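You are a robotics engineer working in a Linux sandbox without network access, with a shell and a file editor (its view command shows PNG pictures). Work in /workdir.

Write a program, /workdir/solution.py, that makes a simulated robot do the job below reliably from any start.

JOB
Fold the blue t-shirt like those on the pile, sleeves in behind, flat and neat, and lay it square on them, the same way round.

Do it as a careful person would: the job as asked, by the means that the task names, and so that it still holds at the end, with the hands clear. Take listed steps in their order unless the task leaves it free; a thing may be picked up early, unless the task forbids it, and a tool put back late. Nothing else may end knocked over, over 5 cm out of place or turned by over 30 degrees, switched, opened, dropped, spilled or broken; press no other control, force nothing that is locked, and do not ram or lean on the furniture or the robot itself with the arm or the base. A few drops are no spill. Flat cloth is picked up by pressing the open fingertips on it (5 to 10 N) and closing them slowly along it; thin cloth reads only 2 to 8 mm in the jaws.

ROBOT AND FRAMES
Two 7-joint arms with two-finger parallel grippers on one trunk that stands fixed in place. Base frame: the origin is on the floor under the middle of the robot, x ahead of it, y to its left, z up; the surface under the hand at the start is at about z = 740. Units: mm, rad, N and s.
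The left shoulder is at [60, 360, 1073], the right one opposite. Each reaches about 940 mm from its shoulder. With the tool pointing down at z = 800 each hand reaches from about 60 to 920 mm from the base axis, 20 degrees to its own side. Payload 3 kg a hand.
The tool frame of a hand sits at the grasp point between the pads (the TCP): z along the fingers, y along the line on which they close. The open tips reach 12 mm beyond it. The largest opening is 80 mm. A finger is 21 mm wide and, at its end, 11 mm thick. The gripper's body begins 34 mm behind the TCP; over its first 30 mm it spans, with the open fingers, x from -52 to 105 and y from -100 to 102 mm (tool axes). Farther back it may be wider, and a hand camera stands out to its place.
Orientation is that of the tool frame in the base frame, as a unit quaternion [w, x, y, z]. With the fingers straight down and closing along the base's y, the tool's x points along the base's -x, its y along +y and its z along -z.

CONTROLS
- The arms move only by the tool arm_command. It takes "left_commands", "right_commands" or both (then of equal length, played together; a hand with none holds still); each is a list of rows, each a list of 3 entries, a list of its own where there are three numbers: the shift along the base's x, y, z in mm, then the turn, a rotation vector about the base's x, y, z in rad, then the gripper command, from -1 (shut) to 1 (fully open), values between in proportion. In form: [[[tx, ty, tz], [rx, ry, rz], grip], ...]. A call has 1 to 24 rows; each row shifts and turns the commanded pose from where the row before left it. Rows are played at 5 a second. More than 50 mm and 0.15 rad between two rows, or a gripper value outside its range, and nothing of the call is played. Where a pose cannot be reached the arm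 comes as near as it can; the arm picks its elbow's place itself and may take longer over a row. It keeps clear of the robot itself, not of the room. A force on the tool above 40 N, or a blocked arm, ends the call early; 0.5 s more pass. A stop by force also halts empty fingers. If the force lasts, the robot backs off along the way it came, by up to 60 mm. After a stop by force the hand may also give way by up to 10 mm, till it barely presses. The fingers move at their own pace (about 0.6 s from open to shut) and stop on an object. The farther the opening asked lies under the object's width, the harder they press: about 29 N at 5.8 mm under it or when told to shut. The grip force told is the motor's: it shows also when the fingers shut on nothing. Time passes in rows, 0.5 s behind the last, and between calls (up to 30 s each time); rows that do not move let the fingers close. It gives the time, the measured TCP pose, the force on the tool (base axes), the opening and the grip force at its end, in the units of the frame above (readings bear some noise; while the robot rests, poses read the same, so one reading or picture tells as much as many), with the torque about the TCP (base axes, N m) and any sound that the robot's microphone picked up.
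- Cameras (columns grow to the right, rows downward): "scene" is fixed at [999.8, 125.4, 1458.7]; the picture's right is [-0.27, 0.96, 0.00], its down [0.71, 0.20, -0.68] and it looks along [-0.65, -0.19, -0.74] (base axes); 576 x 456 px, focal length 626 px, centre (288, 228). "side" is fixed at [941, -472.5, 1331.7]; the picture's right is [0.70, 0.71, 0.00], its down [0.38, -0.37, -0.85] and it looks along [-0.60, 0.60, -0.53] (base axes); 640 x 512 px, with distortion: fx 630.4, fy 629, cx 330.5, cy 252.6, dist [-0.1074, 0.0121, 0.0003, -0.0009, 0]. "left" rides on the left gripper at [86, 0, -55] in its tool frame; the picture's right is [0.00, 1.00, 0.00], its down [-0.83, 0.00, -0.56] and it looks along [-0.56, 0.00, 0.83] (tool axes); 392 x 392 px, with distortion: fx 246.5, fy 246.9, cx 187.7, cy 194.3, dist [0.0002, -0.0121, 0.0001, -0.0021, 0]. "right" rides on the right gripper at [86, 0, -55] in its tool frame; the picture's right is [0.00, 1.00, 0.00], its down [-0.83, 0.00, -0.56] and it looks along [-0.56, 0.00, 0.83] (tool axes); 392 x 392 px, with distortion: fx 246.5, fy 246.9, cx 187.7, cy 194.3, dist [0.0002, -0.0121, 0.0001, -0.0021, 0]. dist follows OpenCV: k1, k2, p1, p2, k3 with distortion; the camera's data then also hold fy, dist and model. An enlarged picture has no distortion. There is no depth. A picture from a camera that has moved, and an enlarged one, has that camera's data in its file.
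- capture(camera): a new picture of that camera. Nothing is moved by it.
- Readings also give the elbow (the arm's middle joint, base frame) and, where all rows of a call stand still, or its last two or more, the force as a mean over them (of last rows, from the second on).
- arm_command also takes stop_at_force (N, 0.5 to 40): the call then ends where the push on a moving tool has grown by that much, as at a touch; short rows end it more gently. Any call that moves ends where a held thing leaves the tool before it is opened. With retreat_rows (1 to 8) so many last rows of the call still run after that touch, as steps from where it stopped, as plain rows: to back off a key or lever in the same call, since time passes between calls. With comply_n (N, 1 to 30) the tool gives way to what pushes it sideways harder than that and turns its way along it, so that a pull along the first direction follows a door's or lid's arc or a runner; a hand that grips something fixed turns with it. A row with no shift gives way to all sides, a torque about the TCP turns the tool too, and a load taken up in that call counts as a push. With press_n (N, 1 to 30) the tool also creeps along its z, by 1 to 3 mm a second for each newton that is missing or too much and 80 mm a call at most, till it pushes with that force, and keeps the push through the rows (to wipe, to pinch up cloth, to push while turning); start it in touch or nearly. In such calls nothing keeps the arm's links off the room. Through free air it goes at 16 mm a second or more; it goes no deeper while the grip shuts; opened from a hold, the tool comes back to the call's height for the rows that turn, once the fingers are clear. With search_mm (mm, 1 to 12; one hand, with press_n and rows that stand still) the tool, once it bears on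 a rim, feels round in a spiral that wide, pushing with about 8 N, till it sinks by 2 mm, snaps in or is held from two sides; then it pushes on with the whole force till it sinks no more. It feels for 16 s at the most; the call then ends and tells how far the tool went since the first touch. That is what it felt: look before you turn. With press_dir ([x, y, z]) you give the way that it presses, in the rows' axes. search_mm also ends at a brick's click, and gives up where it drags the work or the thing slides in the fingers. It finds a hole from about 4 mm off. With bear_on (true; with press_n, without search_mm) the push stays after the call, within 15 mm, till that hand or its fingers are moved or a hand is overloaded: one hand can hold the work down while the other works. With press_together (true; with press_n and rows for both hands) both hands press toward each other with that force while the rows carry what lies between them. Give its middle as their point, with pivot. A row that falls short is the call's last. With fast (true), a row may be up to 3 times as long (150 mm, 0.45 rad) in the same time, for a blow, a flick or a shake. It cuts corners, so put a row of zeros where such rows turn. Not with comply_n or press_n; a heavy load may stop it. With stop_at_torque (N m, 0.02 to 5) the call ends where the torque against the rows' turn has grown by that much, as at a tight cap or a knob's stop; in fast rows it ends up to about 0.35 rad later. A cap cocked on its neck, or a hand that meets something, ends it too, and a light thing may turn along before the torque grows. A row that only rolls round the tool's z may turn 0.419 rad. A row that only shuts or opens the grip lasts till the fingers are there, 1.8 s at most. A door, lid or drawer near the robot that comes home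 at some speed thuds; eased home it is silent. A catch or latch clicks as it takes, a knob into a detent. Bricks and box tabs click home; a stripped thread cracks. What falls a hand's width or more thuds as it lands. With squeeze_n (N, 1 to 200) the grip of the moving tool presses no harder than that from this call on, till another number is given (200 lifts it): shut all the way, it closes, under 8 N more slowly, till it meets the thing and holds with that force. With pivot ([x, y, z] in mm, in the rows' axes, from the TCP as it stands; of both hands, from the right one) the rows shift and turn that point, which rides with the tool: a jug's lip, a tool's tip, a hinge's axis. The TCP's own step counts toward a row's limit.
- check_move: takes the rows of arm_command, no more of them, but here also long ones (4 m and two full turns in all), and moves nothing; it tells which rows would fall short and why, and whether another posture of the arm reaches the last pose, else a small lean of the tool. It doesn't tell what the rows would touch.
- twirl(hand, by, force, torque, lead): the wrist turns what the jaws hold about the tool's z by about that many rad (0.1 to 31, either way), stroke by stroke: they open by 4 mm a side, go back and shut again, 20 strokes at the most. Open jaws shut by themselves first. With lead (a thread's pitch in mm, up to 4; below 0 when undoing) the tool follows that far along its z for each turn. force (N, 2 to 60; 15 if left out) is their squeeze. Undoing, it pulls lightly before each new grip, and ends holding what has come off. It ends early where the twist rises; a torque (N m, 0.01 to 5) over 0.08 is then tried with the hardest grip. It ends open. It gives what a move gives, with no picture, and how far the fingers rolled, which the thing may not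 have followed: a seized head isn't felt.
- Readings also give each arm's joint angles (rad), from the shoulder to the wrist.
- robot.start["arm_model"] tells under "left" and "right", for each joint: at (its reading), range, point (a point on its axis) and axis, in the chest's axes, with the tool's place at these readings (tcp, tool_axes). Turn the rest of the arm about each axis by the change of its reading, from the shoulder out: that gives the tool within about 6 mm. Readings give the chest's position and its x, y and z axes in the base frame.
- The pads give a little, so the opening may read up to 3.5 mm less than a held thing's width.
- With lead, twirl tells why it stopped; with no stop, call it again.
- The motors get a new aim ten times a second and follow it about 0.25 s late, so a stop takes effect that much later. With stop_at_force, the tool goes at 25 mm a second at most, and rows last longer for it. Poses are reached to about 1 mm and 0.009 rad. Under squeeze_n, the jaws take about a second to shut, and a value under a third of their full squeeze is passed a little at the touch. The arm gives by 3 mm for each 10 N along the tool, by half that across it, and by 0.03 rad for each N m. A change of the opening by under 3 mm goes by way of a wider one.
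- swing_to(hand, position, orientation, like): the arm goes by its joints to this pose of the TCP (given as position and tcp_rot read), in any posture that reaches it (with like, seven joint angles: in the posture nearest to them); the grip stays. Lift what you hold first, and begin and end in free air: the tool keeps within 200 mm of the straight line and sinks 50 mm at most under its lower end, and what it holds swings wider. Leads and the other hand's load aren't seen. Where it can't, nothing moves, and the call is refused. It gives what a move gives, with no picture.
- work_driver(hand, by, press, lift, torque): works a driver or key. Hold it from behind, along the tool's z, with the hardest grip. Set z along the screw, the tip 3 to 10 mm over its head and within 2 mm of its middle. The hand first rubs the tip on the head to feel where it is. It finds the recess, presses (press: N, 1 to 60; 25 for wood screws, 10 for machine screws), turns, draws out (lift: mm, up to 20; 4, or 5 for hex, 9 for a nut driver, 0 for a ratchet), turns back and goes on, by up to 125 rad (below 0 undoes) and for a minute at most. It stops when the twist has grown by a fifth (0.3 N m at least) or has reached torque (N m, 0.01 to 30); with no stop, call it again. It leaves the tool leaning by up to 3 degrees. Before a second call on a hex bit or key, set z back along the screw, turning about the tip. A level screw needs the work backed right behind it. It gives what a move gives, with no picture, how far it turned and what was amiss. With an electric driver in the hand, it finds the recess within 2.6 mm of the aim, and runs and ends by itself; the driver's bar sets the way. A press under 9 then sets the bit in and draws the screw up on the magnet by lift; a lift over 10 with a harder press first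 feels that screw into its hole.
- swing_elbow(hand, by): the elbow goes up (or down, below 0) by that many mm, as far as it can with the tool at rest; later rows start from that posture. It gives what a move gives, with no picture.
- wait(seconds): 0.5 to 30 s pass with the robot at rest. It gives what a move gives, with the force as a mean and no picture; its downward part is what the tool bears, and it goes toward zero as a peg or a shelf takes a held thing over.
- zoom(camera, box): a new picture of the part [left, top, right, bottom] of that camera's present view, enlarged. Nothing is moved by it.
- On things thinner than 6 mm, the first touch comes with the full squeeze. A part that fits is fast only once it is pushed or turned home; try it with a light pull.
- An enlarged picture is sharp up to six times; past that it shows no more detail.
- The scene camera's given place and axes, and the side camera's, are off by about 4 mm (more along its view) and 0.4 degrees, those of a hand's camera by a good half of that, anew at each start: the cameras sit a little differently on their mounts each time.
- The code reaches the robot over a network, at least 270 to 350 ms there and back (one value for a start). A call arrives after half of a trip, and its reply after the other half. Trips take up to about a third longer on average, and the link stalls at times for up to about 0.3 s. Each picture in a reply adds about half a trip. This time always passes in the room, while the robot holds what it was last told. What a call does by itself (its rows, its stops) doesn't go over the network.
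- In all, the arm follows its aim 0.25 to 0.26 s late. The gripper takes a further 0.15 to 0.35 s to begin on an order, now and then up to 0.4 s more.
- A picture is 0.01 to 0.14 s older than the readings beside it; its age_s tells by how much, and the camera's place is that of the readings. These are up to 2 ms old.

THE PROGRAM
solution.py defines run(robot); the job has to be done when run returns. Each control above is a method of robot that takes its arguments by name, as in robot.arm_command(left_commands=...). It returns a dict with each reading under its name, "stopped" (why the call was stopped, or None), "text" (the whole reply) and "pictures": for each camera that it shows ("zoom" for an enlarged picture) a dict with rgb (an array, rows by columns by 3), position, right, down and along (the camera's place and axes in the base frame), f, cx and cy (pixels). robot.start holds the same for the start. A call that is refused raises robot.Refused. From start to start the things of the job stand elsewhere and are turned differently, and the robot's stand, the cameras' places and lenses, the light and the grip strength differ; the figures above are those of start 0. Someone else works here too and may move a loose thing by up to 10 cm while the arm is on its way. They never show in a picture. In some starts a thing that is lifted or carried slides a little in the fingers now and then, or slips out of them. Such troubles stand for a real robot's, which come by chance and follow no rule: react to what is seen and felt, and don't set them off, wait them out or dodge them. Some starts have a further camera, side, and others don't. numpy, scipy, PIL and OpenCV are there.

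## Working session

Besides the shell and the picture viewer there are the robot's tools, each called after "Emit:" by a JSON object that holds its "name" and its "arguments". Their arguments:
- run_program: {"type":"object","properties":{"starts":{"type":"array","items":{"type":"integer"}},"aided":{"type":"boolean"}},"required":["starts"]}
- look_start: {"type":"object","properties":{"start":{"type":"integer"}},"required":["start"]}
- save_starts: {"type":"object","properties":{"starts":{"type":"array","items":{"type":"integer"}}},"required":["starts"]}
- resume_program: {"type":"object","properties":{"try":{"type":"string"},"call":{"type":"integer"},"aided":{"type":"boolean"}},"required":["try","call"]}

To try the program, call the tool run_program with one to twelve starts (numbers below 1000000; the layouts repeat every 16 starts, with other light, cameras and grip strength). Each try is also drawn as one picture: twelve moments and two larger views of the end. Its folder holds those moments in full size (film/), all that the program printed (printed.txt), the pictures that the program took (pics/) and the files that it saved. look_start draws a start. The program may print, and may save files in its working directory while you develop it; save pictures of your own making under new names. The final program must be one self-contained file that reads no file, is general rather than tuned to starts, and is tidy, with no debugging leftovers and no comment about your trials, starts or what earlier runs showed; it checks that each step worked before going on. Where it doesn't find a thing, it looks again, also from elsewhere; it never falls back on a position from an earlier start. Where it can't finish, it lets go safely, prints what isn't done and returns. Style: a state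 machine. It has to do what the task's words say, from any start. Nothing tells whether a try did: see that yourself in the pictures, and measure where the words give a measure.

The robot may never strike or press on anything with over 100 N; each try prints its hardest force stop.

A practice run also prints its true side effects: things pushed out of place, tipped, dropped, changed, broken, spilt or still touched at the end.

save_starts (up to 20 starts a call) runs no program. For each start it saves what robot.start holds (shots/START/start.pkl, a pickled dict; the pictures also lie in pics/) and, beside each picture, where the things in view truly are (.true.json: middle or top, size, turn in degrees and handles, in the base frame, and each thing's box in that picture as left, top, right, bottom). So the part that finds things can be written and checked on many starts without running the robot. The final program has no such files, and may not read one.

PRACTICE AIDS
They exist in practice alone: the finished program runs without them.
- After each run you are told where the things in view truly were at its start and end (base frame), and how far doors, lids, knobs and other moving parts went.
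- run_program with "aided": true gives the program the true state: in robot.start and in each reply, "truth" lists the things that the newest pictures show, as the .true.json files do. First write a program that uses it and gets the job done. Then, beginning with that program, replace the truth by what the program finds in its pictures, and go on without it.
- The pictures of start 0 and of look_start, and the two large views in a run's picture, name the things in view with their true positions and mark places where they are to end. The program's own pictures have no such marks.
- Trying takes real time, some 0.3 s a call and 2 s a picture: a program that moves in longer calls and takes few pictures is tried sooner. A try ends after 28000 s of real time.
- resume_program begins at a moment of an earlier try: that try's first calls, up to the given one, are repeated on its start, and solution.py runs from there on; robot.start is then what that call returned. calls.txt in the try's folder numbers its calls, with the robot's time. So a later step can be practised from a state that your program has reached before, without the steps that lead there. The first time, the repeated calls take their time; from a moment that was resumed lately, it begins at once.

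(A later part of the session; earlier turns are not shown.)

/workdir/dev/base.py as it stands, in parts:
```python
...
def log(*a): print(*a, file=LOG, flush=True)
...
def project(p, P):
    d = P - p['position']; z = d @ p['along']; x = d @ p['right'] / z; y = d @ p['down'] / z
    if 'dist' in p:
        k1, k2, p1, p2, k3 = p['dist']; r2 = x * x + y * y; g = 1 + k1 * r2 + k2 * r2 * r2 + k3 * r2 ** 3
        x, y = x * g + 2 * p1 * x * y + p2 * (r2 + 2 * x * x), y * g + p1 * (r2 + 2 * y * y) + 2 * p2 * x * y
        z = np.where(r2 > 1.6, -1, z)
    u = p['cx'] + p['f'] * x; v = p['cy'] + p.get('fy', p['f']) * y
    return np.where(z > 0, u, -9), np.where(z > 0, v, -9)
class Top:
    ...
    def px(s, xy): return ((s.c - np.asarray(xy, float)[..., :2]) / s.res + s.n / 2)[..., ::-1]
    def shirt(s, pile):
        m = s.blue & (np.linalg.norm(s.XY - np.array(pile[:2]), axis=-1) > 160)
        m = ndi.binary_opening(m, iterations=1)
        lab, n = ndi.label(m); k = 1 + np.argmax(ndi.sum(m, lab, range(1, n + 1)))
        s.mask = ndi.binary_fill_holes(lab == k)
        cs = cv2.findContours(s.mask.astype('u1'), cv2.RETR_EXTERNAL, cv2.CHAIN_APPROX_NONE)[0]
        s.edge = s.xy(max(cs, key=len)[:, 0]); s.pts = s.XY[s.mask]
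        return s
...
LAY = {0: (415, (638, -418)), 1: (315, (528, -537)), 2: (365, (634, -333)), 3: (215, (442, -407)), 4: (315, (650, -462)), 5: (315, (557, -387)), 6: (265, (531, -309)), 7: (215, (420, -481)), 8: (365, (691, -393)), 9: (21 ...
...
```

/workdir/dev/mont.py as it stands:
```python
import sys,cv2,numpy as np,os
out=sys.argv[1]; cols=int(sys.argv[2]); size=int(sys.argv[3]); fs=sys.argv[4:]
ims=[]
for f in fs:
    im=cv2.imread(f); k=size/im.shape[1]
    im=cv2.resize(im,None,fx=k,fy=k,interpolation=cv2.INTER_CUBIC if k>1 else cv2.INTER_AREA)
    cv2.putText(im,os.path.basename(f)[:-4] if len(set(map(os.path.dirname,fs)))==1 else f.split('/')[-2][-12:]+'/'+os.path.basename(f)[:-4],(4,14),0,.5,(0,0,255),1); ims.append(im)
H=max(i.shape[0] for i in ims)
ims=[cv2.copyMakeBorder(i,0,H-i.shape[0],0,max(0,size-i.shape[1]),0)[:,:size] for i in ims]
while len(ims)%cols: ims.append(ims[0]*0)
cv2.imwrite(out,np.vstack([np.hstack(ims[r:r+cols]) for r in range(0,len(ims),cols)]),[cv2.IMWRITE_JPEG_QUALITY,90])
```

View /workdir/pics/m.jpg

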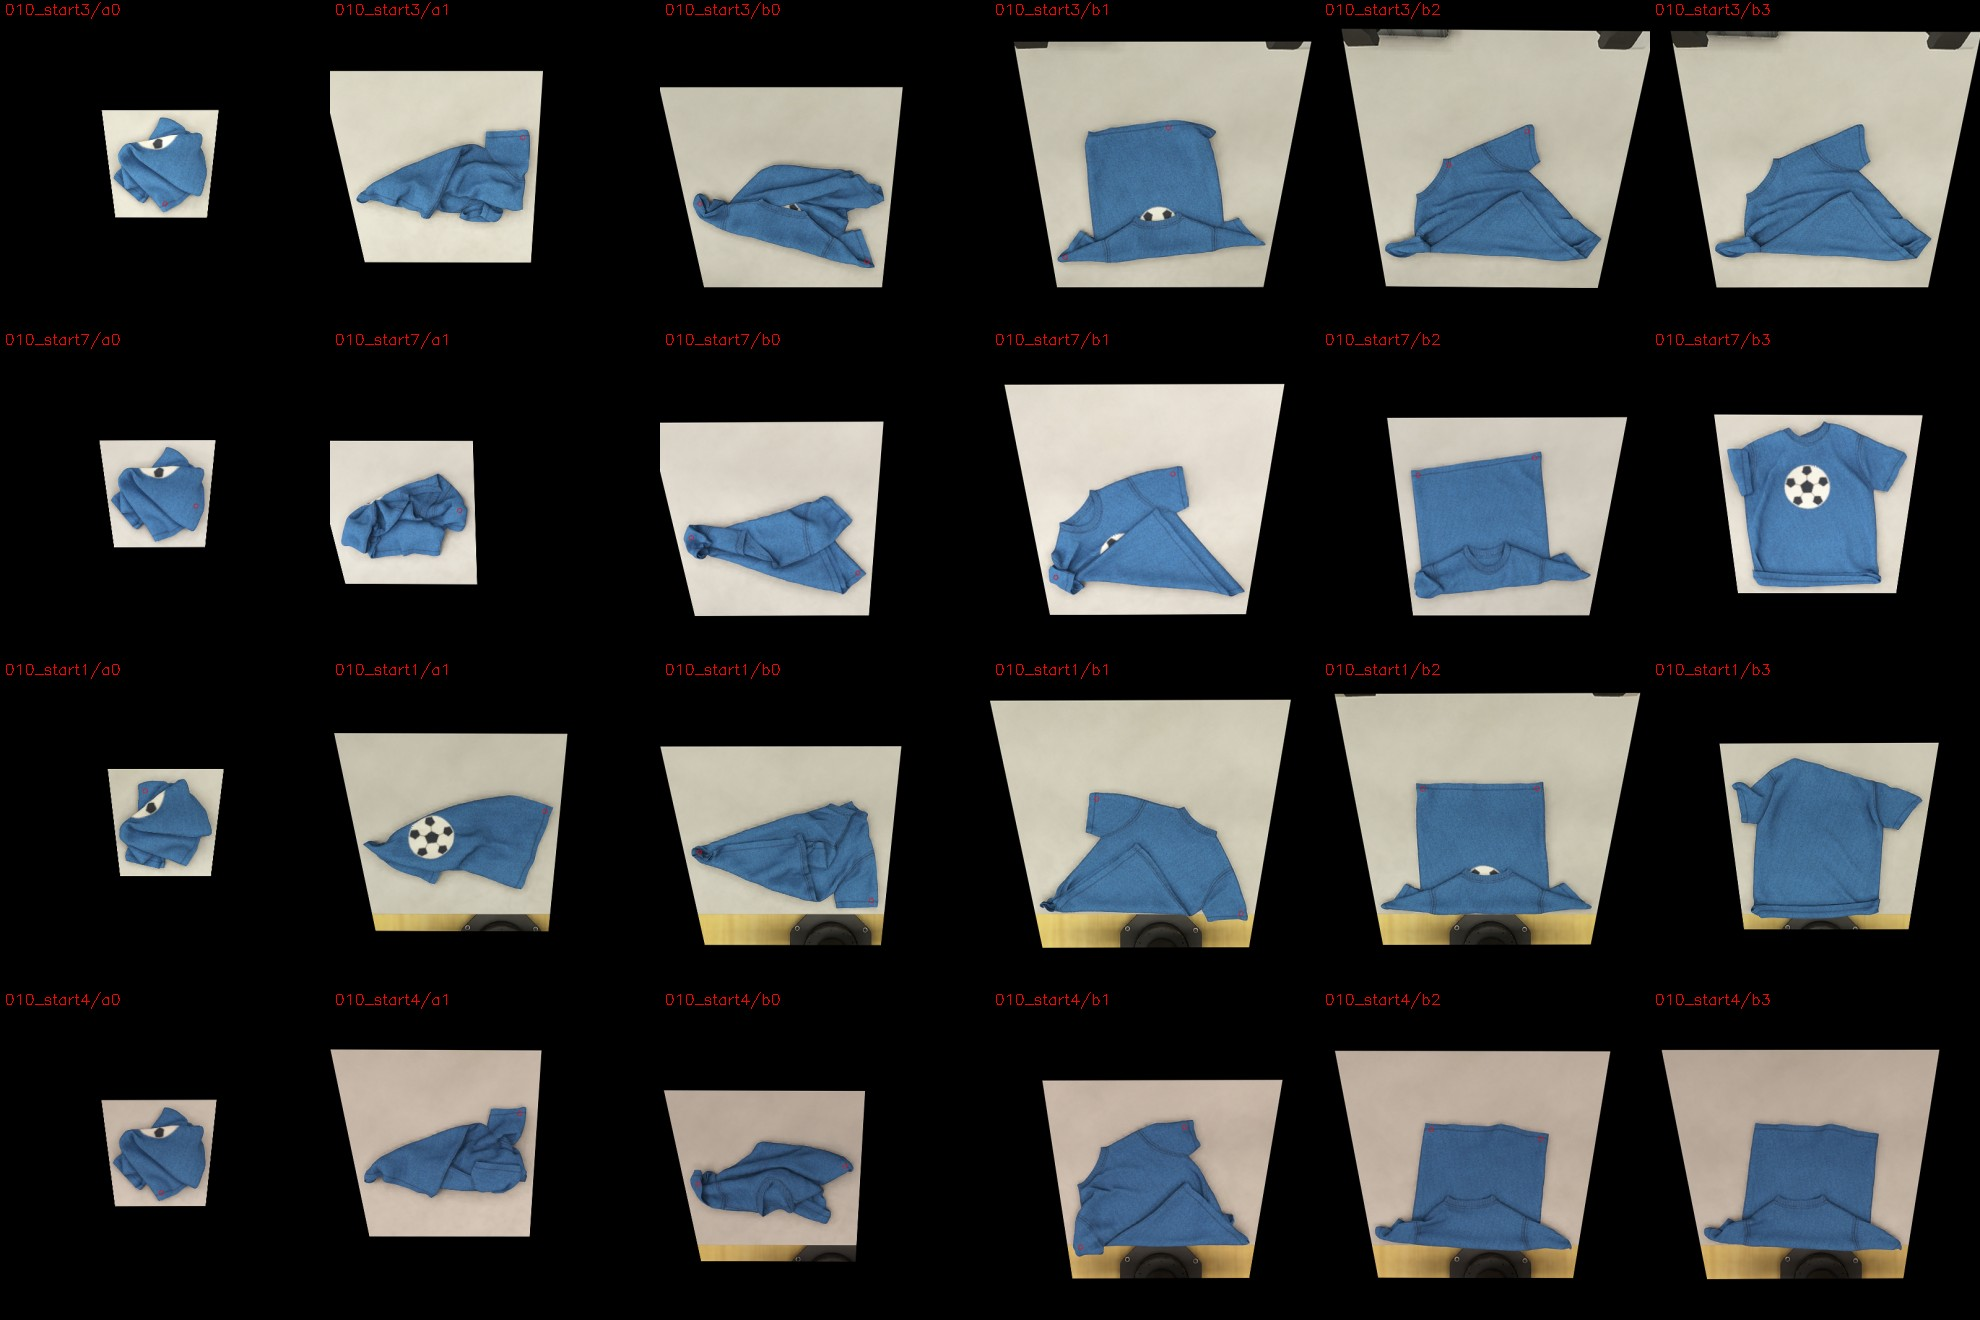

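```bash
cd /workdir; grep -E "n=7|n=3" runs/010_start1/log.txt | cut -c1-60 | head -20; cat > dev/o.py <<'E'
import sys,pickle,os
os.chdir('/workdir/pics'); exec(open('/workdir/dev/base.py').read()); os.chdir('/workdir')
def grid(T,step=50):
    im=T.rgb[:,:,::-1].copy()
    for d in range(-400,401,step):
        for e in range(-400,401,step):
            p=T.px(T.c+[d,e]).round().astype(int); cv2.drawMarker(im,(int(p[0]),int(p[1])),(0,0,255) if d and e else (0,255,0),0,5)
    return im
E
cat > dev/t1.py <<'E'
exec(open('/workdir/dev/o.py').read())
a=Top(pickle.load(open('runs/010_start7/b3_z.pkl','rb')),[540,45],half=280,z=744,res=.8)
b=Top(pickle.load(open('runs/010_start1/b2_z.pkl','rb')),[520,25],half=280,z=744,res=.8)
c=Top(pickle.load(open('runs/003_start0/pile_top.pkl','rb')),[638,-418],half=280,z=780,res=.8)
cv2.imwrite('pics/m.jpg',np.hstack([grid(a),grid(b),grid(c)[:,150:550]]))
E
python3 dev/t1.py
```

```text
#1 [1.6 real 1] n=3  l:[ 602  -51 1025] e=[ 0.6 -0.3 -0.8] w
#6 [15.7 real 71] n=7  l:[724  -3 787] e=[ 0.1 -0.  -1.2] w=
#9 [23.7 real 12] n=3  l:[487 320 837] e=[ 1.7 -0.3 -0.8] w=
#15 [34.7 real 28] n=7  l:[573 -91 788] e=[-0.4 -0.1 -0.7] w
#18 [42.4 real 14] n=3  l:[486 322 835] e=[ 1.5  1.5 -2.7] w
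#22 [48.3 real 2] n=7  l:[472 332 799] e=[-1.9 -3.1 -0.9] w=
#24 [53.3 real 32] n=7  l:[475 335 787] e=[ 1.1 -0.  -1.3] w
#25 [55.6 real 30] n=7  l:[ 681  246 1109] e=[ 0.6 -0.7 -1.1
#29 [63.8 real 19] n=3  l:[350 277 837] e=[ 0.5 -0.9 -1.1] w
#35 [76.8 real 43] n=7  l:[601 173 789] e=[-1.6  1.5  0.7] w
#40 [88.4 real 14] n=3  l:[349 275 838] e=[-0.8 -0.5 -0.5] w
#44 [95.7 real 3] n=7  l:[624 185 800] e=[-2.6  3.4 -0. ] w=
#46 [102.0 real 30] n=7  l:[625 182 788] e=[-1.5  0.7 -0.3] 
#51 [111.8 real 16] n=3  l:[353 178 838] e=[3.  2.2 0.4] w=4
```

View /workdir/pics/m.jpg

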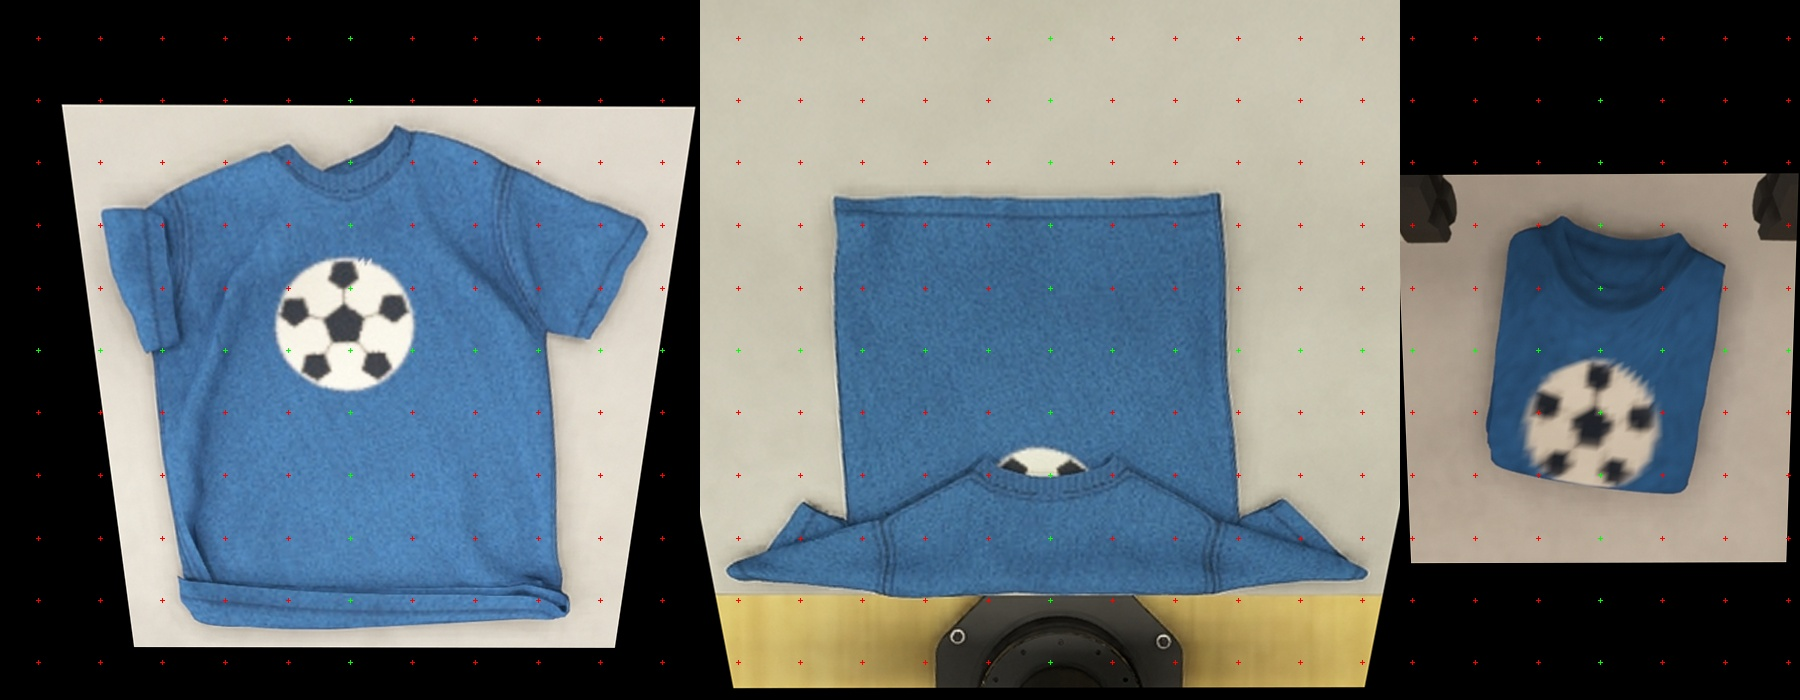

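```bash
cd /workdir; cat > dev/t2.py <<'E'
exec(open('/workdir/dev/o.py').read())
import glob
def outline(T):
    e=T.edge
    d=np.r_[0,np.cumsum(np.linalg.norm(np.diff(np.r_[e,e[:1]],axis=0),axis=1))]
    s=np.arange(0,d[-1],2.)
    e=np.stack([np.interp(s,d,np.r_[e[:,k],e[0,k]]) for k in (0,1)],1)
    e=ndi.gaussian_filter1d(e,1,axis=0,mode='wrap')
    if np.sum(e[:,0]*np.roll(e[:,1],-1)-e[:,1]*np.roll(e[:,0],-1))<0: e=e[::-1]
    return e
def stitch(T,e):
    t=np.roll(e,-6,0)-np.roll(e,6,0); t/=np.linalg.norm(t,axis=1)[:,None]
    n=np.stack([-t[:,1],t[:,0]],1)
    D=np.arange(4,31.)
    px=T.px(e[:,None]+D[None,:,None]*n[:,None]).astype('f')
    L=np.log(T.rgb[...,1:].astype('f').sum(-1)+8)
    I=cv2.remap(L,px[...,0],px[...,1],cv2.INTER_LINEAR)
    I=ndi.gaussian_filter1d(I,5,axis=0,mode='wrap')
    V=np.minimum(I[:,:-8],I[:,8:])-I[:,4:-4]
    return V[:,3:15].max(1), D[4:-4][3:15][V[:,3:15].argmax(1)]
ims=[]
for f in sorted(glob.glob('runs/010_start*/[ab][0-3]_z.pkl')):
    if 'a0' in f and 'start3' not in f and 'start1' not in f: continue
    if 'b0' in f: continue
    pic=pickle.load(open(f,'rb')); k=int(f.split('start')[1].split('/')[0])
    r=pic['along']+pic['right']*(196-pic['cx'])/pic['f']+pic['down']*(196-pic['cy'])/pic['f']; c=pic['position']+r*(746-pic['position'][2])/r[2]
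    T=Top(pic,c,half=290,res=1.).shirt(LAY[k][1])
    e=outline(T); v,d=stitch(T,e)
    im=T.rgb[:,:,::-1].copy()
    for p,s in zip(T.px(e),v):
        if s>.025: cv2.circle(im,(int(p[0]),int(p[1])),3,(0,0,255) if s>.05 else (0,255,255),-1)
    cv2.putText(im,f'{f[9:-6]} {T.mask.sum()/1000:.0f} d{np.median(d[v>.05]):.0f}',(5,25),0,.8,(0,255,0),2)
    ims.append(cv2.resize(im,(380,380),interpolation=cv2.INTER_AREA))
while len(ims)%5: ims.append(ims[0]*0)
cv2.imwrite('pics/m.jpg',np.vstack([np.hstack(ims[r:r+5]) for r in range(0,len(ims),5)]))
E
python3 dev/t2.py
```

```text
(no output)
```

View /workdir/pics/m.jpg

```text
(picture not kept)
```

```bash
cd /workdir; ls runs/010_start1/film; python3 dev/mont.py pics/m.jpg 4 440 runs/010_start{1,7}/{b1_hang,b2_hang}.png
```

```text
00_0s.png
01_16s.png
02_30s.png
03_35s.png
04_48s.png
05_59s.png
06_72s.png
07_82s.png
08_89s.png
09_96s.png
10_106s.png
11_116s.png
```

View /workdir/pics/m.jpg

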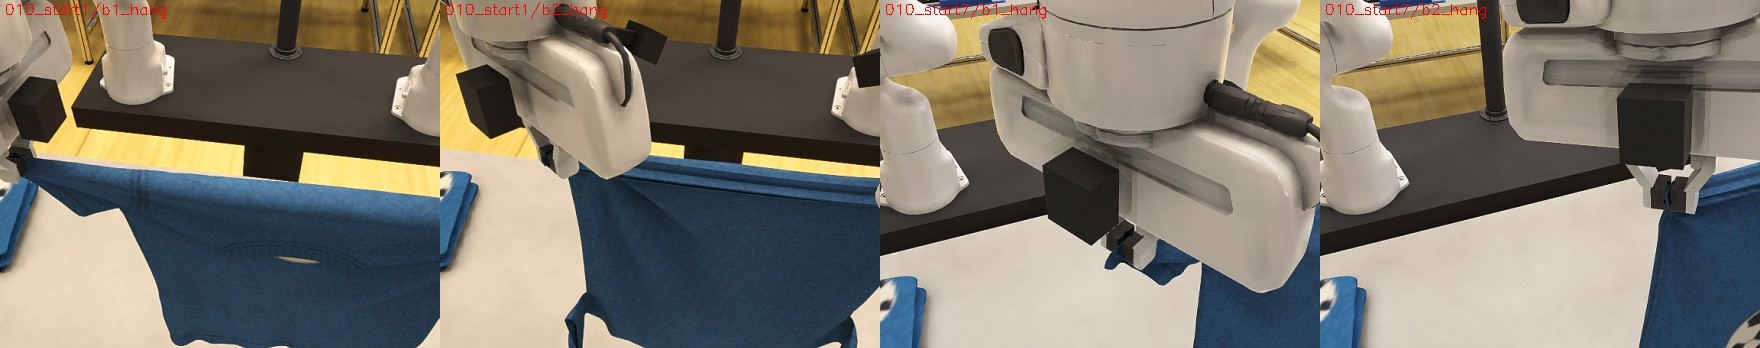

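```bash
cd /workdir; ls; ls dev runs; cat dev/base.py
```

```text
dev
pics
runs
shots
solution.py
start0
dev:
base.py
e1.py
e2.py
e3.py
e4.py
e5.py
e6.py
e7.py
mont.py
o.py
ortho0.py
ortho1.py
t1.py
t2.py

runs:
002_start1
003_start0
004_start0
005_start0
005_start1
005_start10
005_start11
005_start2
005_start3
005_start4
005_start5
005_start6
005_start7
005_start8
005_start9
006_start12
006_start13
006_start14
006_start15
007_start11
007_start14
007_start3
007_start7
008_start10
008_start3
009_start10
009_start3
010_start1
010_start3
010_start4
010_start7
import time, pickle
import numpy as np, cv2
from scipy import ndimage as ndi
from scipy.spatial.transform import Rotation as Rot
DOWN = Rot.from_quat([0, 1, 0, 0])
Z3 = [0., 0., 0.]
SH = {'left': np.array([60., 360, 1073]), 'right': np.array([60., -360, 1073])}
LOG = open('log.txt', 'w')
def log(*a): print(*a, file=LOG, flush=True)
def quat(q): return Rot.from_quat([q[1], q[2], q[3], q[0]])
def tool(yaw=0., pitch=0., roll=0.):
    return Rot.from_euler('z', yaw, degrees=True) * Rot.from_euler('y', pitch, degrees=True) * Rot.from_euler('x', roll, degrees=True) * DOWN
def unit(v): v = np.array(v, float); return v / (np.linalg.norm(v) + 1e-9)
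def ang(v): return np.degrees(np.arctan2(v[1], v[0]))
def vec(a): return np.array([np.cos(np.radians(a)), np.sin(np.radians(a))])
def P3(xy, z): return np.array([xy[0], xy[1], z], float)
def wrap(a, m=360): return (a + m / 2) % m - m / 2
def lean(R, d, deg):
    """lean the fingers towards horizontal direction d"""
    d = unit(d[:2]); return Rot.from_rotvec(np.array([d[1], -d[0], 0]) * np.radians(deg)) * R
def project(p, P):
    d = P - p['position']; z = d @ p['along']; x = d @ p['right'] / z; y = d @ p['down'] / z
    if 'dist' in p:
        k1, k2, p1, p2, k3 = p['dist']; r2 = x * x + y * y; g = 1 + k1 * r2 + k2 * r2 * r2 + k3 * r2 ** 3
        x, y = x * g + 2 * p1 * x * y + p2 * (r2 + 2 * x * x), y * g + p1 * (r2 + 2 * y * y) + 2 * p2 * x * y
        z = np.where(r2 > 1.6, -1, z)
    u = p['cx'] + p['f'] * x; v = p['cy'] + p.get('fy', p['f']) * y
    return np.where(z > 0, u, -9), np.where(z > 0, v, -9)
class Top:
    def __init__(s, pic, c, half=400, z=746, res=1.5):
        s.c = np.array(c[:2], float); s.res = res; s.n = int(2 * half / res); s.pic = pic
        J, I = np.meshgrid(np.arange(s.n), np.arange(s.n))
        s.XY = s.xy(np.stack([J, I], -1))
        u, v = project(pic, np.dstack([s.XY, np.full(I.shape, z)]))
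        s.rgb = cv2.remap(np.ascontiguousarray(pic['rgb']), u.astype('f'), v.astype('f'), cv2.INTER_CUBIC)
        f = cv2.GaussianBlur(s.rgb.astype('f'), (0, 0), 0.8) + 4
        s.blue = np.log(f[..., 2] / f[..., 0]) > 0.42
    def xy(s, px): px = np.asarray(px, float); return s.c - (px[..., ::-1] - s.n / 2) * s.res
    def px(s, xy): return ((s.c - np.asarray(xy, float)[..., :2]) / s.res + s.n / 2)[..., ::-1]
    def shirt(s, pile):
        m = s.blue & (np.linalg.norm(s.XY - np.array(pile[:2]), axis=-1) > 160)
        m = ndi.binary_opening(m, iterations=1)
        lab, n = ndi.label(m); k = 1 + np.argmax(ndi.sum(m, lab, range(1, n + 1)))
        s.mask = ndi.binary_fill_holes(lab == k)
        cs = cv2.findContours(s.mask.astype('u1'), cv2.RETR_EXTERNAL, cv2.CHAIN_APPROX_NONE)[0]
        s.edge = s.xy(max(cs, key=len)[:, 0]); s.pts = s.XY[s.mask]
        return s
    def grip(s, tip, inset=18):
        near = s.pts[np.linalg.norm(s.pts - tip, axis=1) < 45]
        d = unit(near.mean(0) - tip)
        return tip + inset * d, d
    def draw(s, name, pts=()):
        im = s.rgb[:, :, ::-1].copy()
        for p in pts: cv2.circle(im, tuple(int(v) for v in s.px(p)), 4, (0, 0, 255), 1)
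        cv2.imwrite(name + '.png', im)
class Arms:
    def __init__(s, robot):
        s.r = robot; s.last = robot.start; s.n = 0
        s.g = {h: (robot.start[h + '_gripper_width'] / 40 - 1 if robot.start[h + '_gripper_force'] < 5 else -1.0) for h in ('left', 'right')}
        s.g = {h: min(1., v) for h, v in s.g.items()}
        s.cmd = {}
        for h in SH: s.sync(h)
    def sync(s, h): s.cmd[h] = (s.meas(h), quat(s.last[h + '_tcp_rot']))
    def meas(s, h): return np.array(s.last[h + '_position'], float)
    def pos(s, h): return s.cmd[h][0].copy()
    def rot(s, h): return s.cmd[h][1]
    def w(s, h): return s.last[h + '_gripper_width']
    def send(s, rows, **kw):
        t = time.time(); s.n += 1
        s.last = s.r.arm_command(**{h + '_commands': v for h, v in rows.items()}, **kw)
        L = s.last
        for h, v in rows.items():
            p, R = s.cmd[h]
            for r in v: p = p + r[0]; R = Rot.from_rotvec(r[1]) * R
            s.cmd[h] = (p, R)
            if L['stopped'] or 'press_n' in kw or any('reach' in k for k in L): s.sync(h)
        log(f"#{s.n} [{L['t']:.1f} real {time.time()-t:.0f}] n={len(next(iter(rows.values())))} {L['stopped'] or ''}", *[f"{h[0]}:{np.round(L[h+'_position']).astype(int)} e={np.round(s.meas(h)-s.pos(h),1)} w={L[h+'_gripper_width']} F={L[h+'_ft_force']}" for h in rows], *[f'{k}:{v}' for k, v in L.items() if 'reach' in k or 'sound' in k or 'clear' in k])
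        return s.last
    def path(s, step=45., turn=.14, **kw):
        """each hand: list of (pos, rot, grip) waypoints, equal length"""
        hands = {h: kw.pop(h) for h in ('left', 'right') if h in kw}
        cur = {h: (s.pos(h), s.rot(h), s.g[h]) for h in hands}
        rows = {h: [] for h in hands}
        for i in range(max(map(len, hands.values()))):
            tg = {}
            n = 1
            for h, w in hands.items():
                p, R, g = (list(w[min(i, len(w) - 1)]) + [None, None])[:3]
                p = cur[h][0] if p is None else np.array(p, float); R = cur[h][1] if R is None else R; g = cur[h][2] if g is None else g
                tg[h] = (p, R, g)
                n = max(n, int(np.ceil(np.linalg.norm(p - cur[h][0]) / step)), int(np.ceil((R * cur[h][1].inv()).magnitude() / turn)))
            for h in hands:
                p, R, g = tg[h]
                rows[h] += [[((p - cur[h][0]) / n).tolist(), ((R * cur[h][1].inv()).as_rotvec() / n).tolist(), float(g)]] * n
                cur[h] = tg[h]; s.g[h] = g
        N = len(next(iter(rows.values())))
        for a in range(0, N, 24):
            s.send({h: v[a:a + 24] for h, v in rows.items()}, **kw)
            if s.last['stopped']: break
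        return s.last
    def quick(s, **kw): return s.path(step=100, turn=.3, fast=True, **kw)
    def save(s, name, pic):
        pickle.dump(pic, open(name + '.pkl', 'wb')); cv2.imwrite(name + '.png', pic['rgb'][:, :, ::-1])
    def zoom(s, cam, box, name):
        s.n += 1; r = s.r.zoom(camera=cam, box=[int(b) for b in box]); s.save(name, r['pictures']['zoom']); log(f'#{s.n} zoom', name); return r['pictures']['zoom']
    def snap(s, cam, name):
        s.n += 1; r = s.r.capture(camera=cam); s.save(name, r['pictures'][cam]); log(f'#{s.n} cap', name); return r['pictures'][cam]
def view(target, dist, yaw, pitch):
    R = tool(yaw, pitch)
    along = R.apply([-0.5617, 0, 0.8274])
    return np.array(target) - dist * along - R.apply([86, 0, -55]), R
def campose(c, yaw, pitch):
    R = tool(yaw, pitch)
    return np.array(c, float) - R.apply([86, 0, -55]), R
def pick_yaw(h, xy, a):
    home = ang(np.array(xy[:2]) - SH[h][:2]) * 0.5
    return home + wrap(a - home, 180)
def wrist(h, p, R):
    z = R.apply([0, 0, 1]); d = np.asarray(p) - 207 * z - SH[h]; a = d @ z
    return np.hypot(a, np.linalg.norm(d - a * z) - 88)
def reach(h, p, R, most=60):
    for t in range(0, most + 1, 5):
        R2 = lean(R, np.asarray(p) - SH[h], t)
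        if wrist(h, p, R2) < 695: break
    return np.array(p, float), R2
def pinch(A, goals, opening=45, z0=753.3):
    """goals: hand -> (xy, rotation)"""
    g = opening / 40 - 1
    A.quick(**{h: [(P3(xy, max(min(A.pos(h)[2], 950), 860)), R, g), (P3(xy, 800), R, g)] for h, (xy, R) in goals.items()})
    A.path(**{h: [(P3(xy, 772),), (P3(xy, 760),), (P3(xy, 755),), (P3(xy, z0),)] for h, (xy, R) in goals.items()})
    rows = {}
    for h in goals:
        F = A.last[h + '_ft_force'][2]
        rows[h] = [[[0, 0, max(0, F - 9) * .3 + .02], Z3, g - (g + 1) / 4]] + [[[0, 0, .02], Z3, float(v)] for v in np.linspace(g, -1, 5)[2:]] + [[Z3, Z3, -1.], [[0, 0, 10], Z3, -1.], [[0, 0, 25], Z3, -1.]]
        A.g[h] = -1.
    A.send(rows)
    return all(A.w(h) > 1 for h in goals)
def release(A, hands, g=0.):
    A.send({h: [[Z3, Z3, g], [[0, 0, 25], Z3, g], [[0, 0, 45], Z3, g]] for h in hands})
    for h in hands: A.g[h] = g
PARK = {'left': (np.array([380., 480, 1050]), tool()), 'right': (np.array([380., -450, 1050]), tool())}
LAY = {0: (415, (638, -418)), 1: (315, (528, -537)), 2: (365, (634, -333)), 3: (215, (442, -407)), 4: (315, (650, -462)), 5: (315, (557, -387)), 6: (265, (531, -309)), 7: (215, (420, -481)), 8: (365, (691, -393)), 9: (215, (536, -556)), 10: (215, (456, -452)), 11: (215, (400, -426)), 12: (315, (642, -536)), 13: (415, (608, -470)), 14: (215, (505, -407)), 15: (315, (538, -277))}
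def layout(robot):
    c = [t['centre'] for t in robot.start['truth'] if t['name'].startswith('folded')][0]
    return min(LAY, key=lambda k: np.linalg.norm(np.array(LAY[k][1]) - c[:2]))
def look(A, c, pile, name, H=1300, pts=(), right=True):
    kw = dict(right=[(A.pos('right') * [1, 1, 0] + [0, 0, max(860, A.pos('right')[2])],), PARK['right']]) if right else {}
    A.quick(left=[(A.pos('left') * [1, 1, 0] + [0, 0, max(860, A.pos('left')[2])],), campose([c[0] - 110, c[1], H], 0, 14) + (1.,)], **kw)
    pic = A.snap('left', name + '_raw')
    T = Top(pic, c).shirt(pile)
    u, v = project(pic, np.c_[T.edge, np.full(len(T.edge), 746)])
    r = max(np.ptp(u), np.ptp(v)) / 2 + 8; m = np.clip([(u.min() + u.max()) / 2, (v.min() + v.max()) / 2], r, 392 - r)
    if r < 190:
        T = Top(A.zoom('left', [m[0] - r, m[1] - r, m[0] + r, m[1] + r], name + '_z'), c).shirt(pile)
    T.draw(name)
    return T
```

```bash
cd /workdir; cat dev/e7.py; cat dev/o.py; cat dev/t2.py; cat dev/mont.py
```

```text
def hang_lay(A, xs, y0, y1):
    h = 'left'
    p = A.pos(h); R = A.rot(h)
    top = np.array([xs, y0 + 10, 1290])
    A.path(left=[reach(h, (p + top) / 2, R), reach(h, top, R)], step=90, turn=.3, fast=True)
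    A.path(left=[reach(h, [xs, y0 + 30, 1220], R), reach(h, [xs, y0 + 190, 1080], R), ([xs, y1 - 50, 800], R), ([xs, y1, 768], R)], step=60, turn=.2, fast=True)
    release(A, [h])
def two(A, T, a, b, c, x_far, x_near, L, name, stretch=True):
    if a[1] < b[1]: a, b = b, a
    gl, dl = T.grip(a); gr, dr = T.grip(b); T.draw(name, [gl, gr])
    Rl = tool(pick_yaw('left', gl, ang(dl))); Rr = tool(pick_yaw('right', gr, ang(dr)))
    ok = pinch(A, {'left': reach('left', P3(gl, 753), Rl, 15), 'right': reach('right', P3(gr, 753), Rr, 15)})
    log('held', ok)
    D = np.linalg.norm(gl - gr) / 2; log('span', 2 * D)
    turn = Rot.from_euler('z', 90 - ang(gl - gr), degrees=True)
    Rl = tool(np.clip(pick_yaw('left', gl, ang(dl)) + 90 - ang(gl - gr), -100, 80)); Rr = tool(np.clip(pick_yaw('right', gr, ang(dr)) + 90 - ang(gl - gr), -80, 100))
    def seq(*w, **kw): return A.path(left=[reach('left', [x, c[1] + D, z], Rl) for x, z in w], right=[reach('right', [x, c[1] - D, z], Rr) for x, z in w], **kw)
    xm = (gl[0] + gr[0]) / 2
    seq(((xm + x_far) / 2, 740 + L * .6), (x_far, 740 + L + 40), step=75, turn=.25, fast=True)
    if stretch and ok:
        A.send({'left': [[[0, 5, 0], Z3, -1.]] * 16, 'right': [[[0, -5, 0], Z3, -1.]] * 16}, stop_at_force=2.5)
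        D = (A.meas('left')[1] - A.meas('right')[1]) / 2 - 4; log('stretched', 2 * D + 8)
    A.snap('scene', name + '_hang')
    s = np.sign(x_far - x_near)
    seq((x_far, 740 + L - 20), (x_near + 60 * s, 795), (x_near, 768), step=55, turn=.2, fast=True)
    release(A, ['left', 'right'])
    return np.array([x_near, c[1] + D]), np.array([x_near, c[1] - D])
def run(robot):
    A = Arms(robot); k = layout(robot); x0, pile = LAY[k]
    heap = [t for t in robot.start['truth'] if t['name'] == 'blue t-shirt'][0]
    xn = max(x0 + 30, 350)
    c = np.array([xn + 190, np.clip(pile[1] + 450, 30, 150)])
    T = look(A, heap['centre'], pile, 'a0', H=1100)
    tip = np.array(heap['corners'][{3: 0, 7: 1, 1: 2, 4: 0}[k]][:2])
    tip = T.edge[np.argmin(np.linalg.norm(T.edge - tip, axis=1))]
    xs = max(x0 + 170, 450); y0 = c[1] - 200; y1 = c[1] + 290
    for i in range(4):
        g, d = T.grip(tip); T.draw(f'a{i}', [g])
        if pinch(A, {'left': reach('left', P3(g, 753), tool(pick_yaw('left', g, ang(d))), 15)}):
            hang_lay(A, xs, y0, y1)
        T = look(A, c, pile, f'a{i+1}')
        tip = T.edge[np.argmax(np.linalg.norm(T.edge - [xs, y1], axis=1))]
        tip2 = T.edge[np.argmax(np.linalg.norm(T.edge - tip, axis=1))]
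        log('length', np.linalg.norm(tip - tip2))
        if i >= 1: break
    e1, e2 = two(A, T, tip, tip2, c, xn + 330, xn, 330, 'b0')
    T = look(A, c, pile, 'b1')
    far = T.edge[np.argmax(T.edge[:, 0])]
    e = max([e1, e2], key=lambda q: np.linalg.norm(q - far))
    e = T.edge[np.argmax(T.edge @ unit(e - far))]
    two(A, T, far, e, c, xn + 390, xn, 390, 'b1')
    T = look(A, c, pile, 'b2')
    a = T.edge[np.argmax(T.edge @ [1, .7])]; b = T.edge[np.argmax(T.edge @ [1, -.7])]
    two(A, T, a, b, c, xn + 400, xn, 420, 'b2')
    T = look(A, c, pile, 'b3')
import sys,pickle,os
os.chdir('/workdir/pics'); exec(open('/workdir/dev/base.py').read()); os.chdir('/workdir')
def grid(T,step=50):
    im=T.rgb[:,:,::-1].copy()
    for d in range(-400,401,step):
        for e in range(-400,401,step):
            p=T.px(T.c+[d,e]).round().astype(int); cv2.drawMarker(im,(int(p[0]),int(p[1])),(0,0,255) if d and e else (0,255,0),0,5)
    return im
exec(open('/workdir/dev/o.py').read())
import glob
def outline(T):
    e=T.edge
    d=np.r_[0,np.cumsum(np.linalg.norm(np.diff(np.r_[e,e[:1]],axis=0),axis=1))]
    s=np.arange(0,d[-1],2.)
    e=np.stack([np.interp(s,d,np.r_[e[:,k],e[0,k]]) for k in (0,1)],1)
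    e=ndi.gaussian_filter1d(e,1,axis=0,mode='wrap')
    if np.sum(e[:,0]*np.roll(e[:,1],-1)-e[:,1]*np.roll(e[:,0],-1))<0: e=e[::-1]
    return e
def stitch(T,e):
    t=np.roll(e,-6,0)-np.roll(e,6,0); t/=np.linalg.norm(t,axis=1)[:,None]
    n=np.stack([-t[:,1],t[:,0]],1)
    D=np.arange(4,31.)
    px=T.px(e[:,None]+D[None,:,None]*n[:,None]).astype('f')
    L=np.log(T.rgb[...,1:].astype('f').sum(-1)+8)
    I=cv2.remap(L,px[...,0],px[...,1],cv2.INTER_LINEAR)
    I=ndi.gaussian_filter1d(I,5,axis=0,mode='wrap')
    V=np.minimum(I[:,:-8],I[:,8:])-I[:,4:-4]
    return V[:,3:15].max(1), D[4:-4][3:15][V[:,3:15].argmax(1)]
ims=[]
for f in sorted(glob.glob('runs/010_start*/[ab][0-3]_z.pkl')):
    if 'a0' in f and 'start3' not in f and 'start1' not in f: continue
    if 'b0' in f: continue
    pic=pickle.load(open(f,'rb')); k=int(f.split('start')[1].split('/')[0])
    r=pic['along']+pic['right']*(196-pic['cx'])/pic['f']+pic['down']*(196-pic['cy'])/pic['f']; c=pic['position']+r*(746-pic['position'][2])/r[2]
    T=Top(pic,c,half=290,res=1.).shirt(LAY[k][1])
    e=outline(T); v,d=stitch(T,e)
    im=T.rgb[:,:,::-1].copy()
    for p,s in zip(T.px(e),v):
        if s>.025: cv2.circle(im,(int(p[0]),int(p[1])),3,(0,0,255) if s>.05 else (0,255,255),-1)
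    cv2.putText(im,f'{f[9:-6]} {T.mask.sum()/1000:.0f} d{np.median(d[v>.05]):.0f}',(5,25),0,.8,(0,255,0),2)
    ims.append(cv2.resize(im,(380,380),interpolation=cv2.INTER_AREA))
while len(ims)%5: ims.append(ims[0]*0)
cv2.imwrite('pics/m.jpg',np.vstack([np.hstack(ims[r:r+5]) for r in range(0,len(ims),5)]))
import sys,cv2,numpy as np,os
out=sys.argv[1]; cols=int(sys.argv[2]); size=int(sys.argv[3]); fs=sys.argv[4:]
ims=[]
for f in fs:
    im=cv2.imread(f); k=size/im.shape[1]
    im=cv2.resize(im,None,fx=k,fy=k,interpolation=cv2.INTER_CUBIC if k>1 else cv2.INTER_AREA)
    cv2.putText(im,os.path.basename(f)[:-4] if len(set(map(os.path.dirname,fs)))==1 else f.split('/')[-2][-12:]+'/'+os.path.basename(f)[:-4],(4,14),0,.5,(0,0,255),1); ims.append(im)
H=max(i.shape[0] for i in ims)
ims=[cv2.copyMakeBorder(i,0,H-i.shape[0],0,max(0,size-i.shape[1]),0)[:,:size] for i in ims]
while len(ims)%cols: ims.append(ims[0]*0)
cv2.imwrite(out,np.vstack([np.hstack(ims[r:r+cols]) for r in range(0,len(ims),cols)]),[cv2.IMWRITE_JPEG_QUALITY,90])
```

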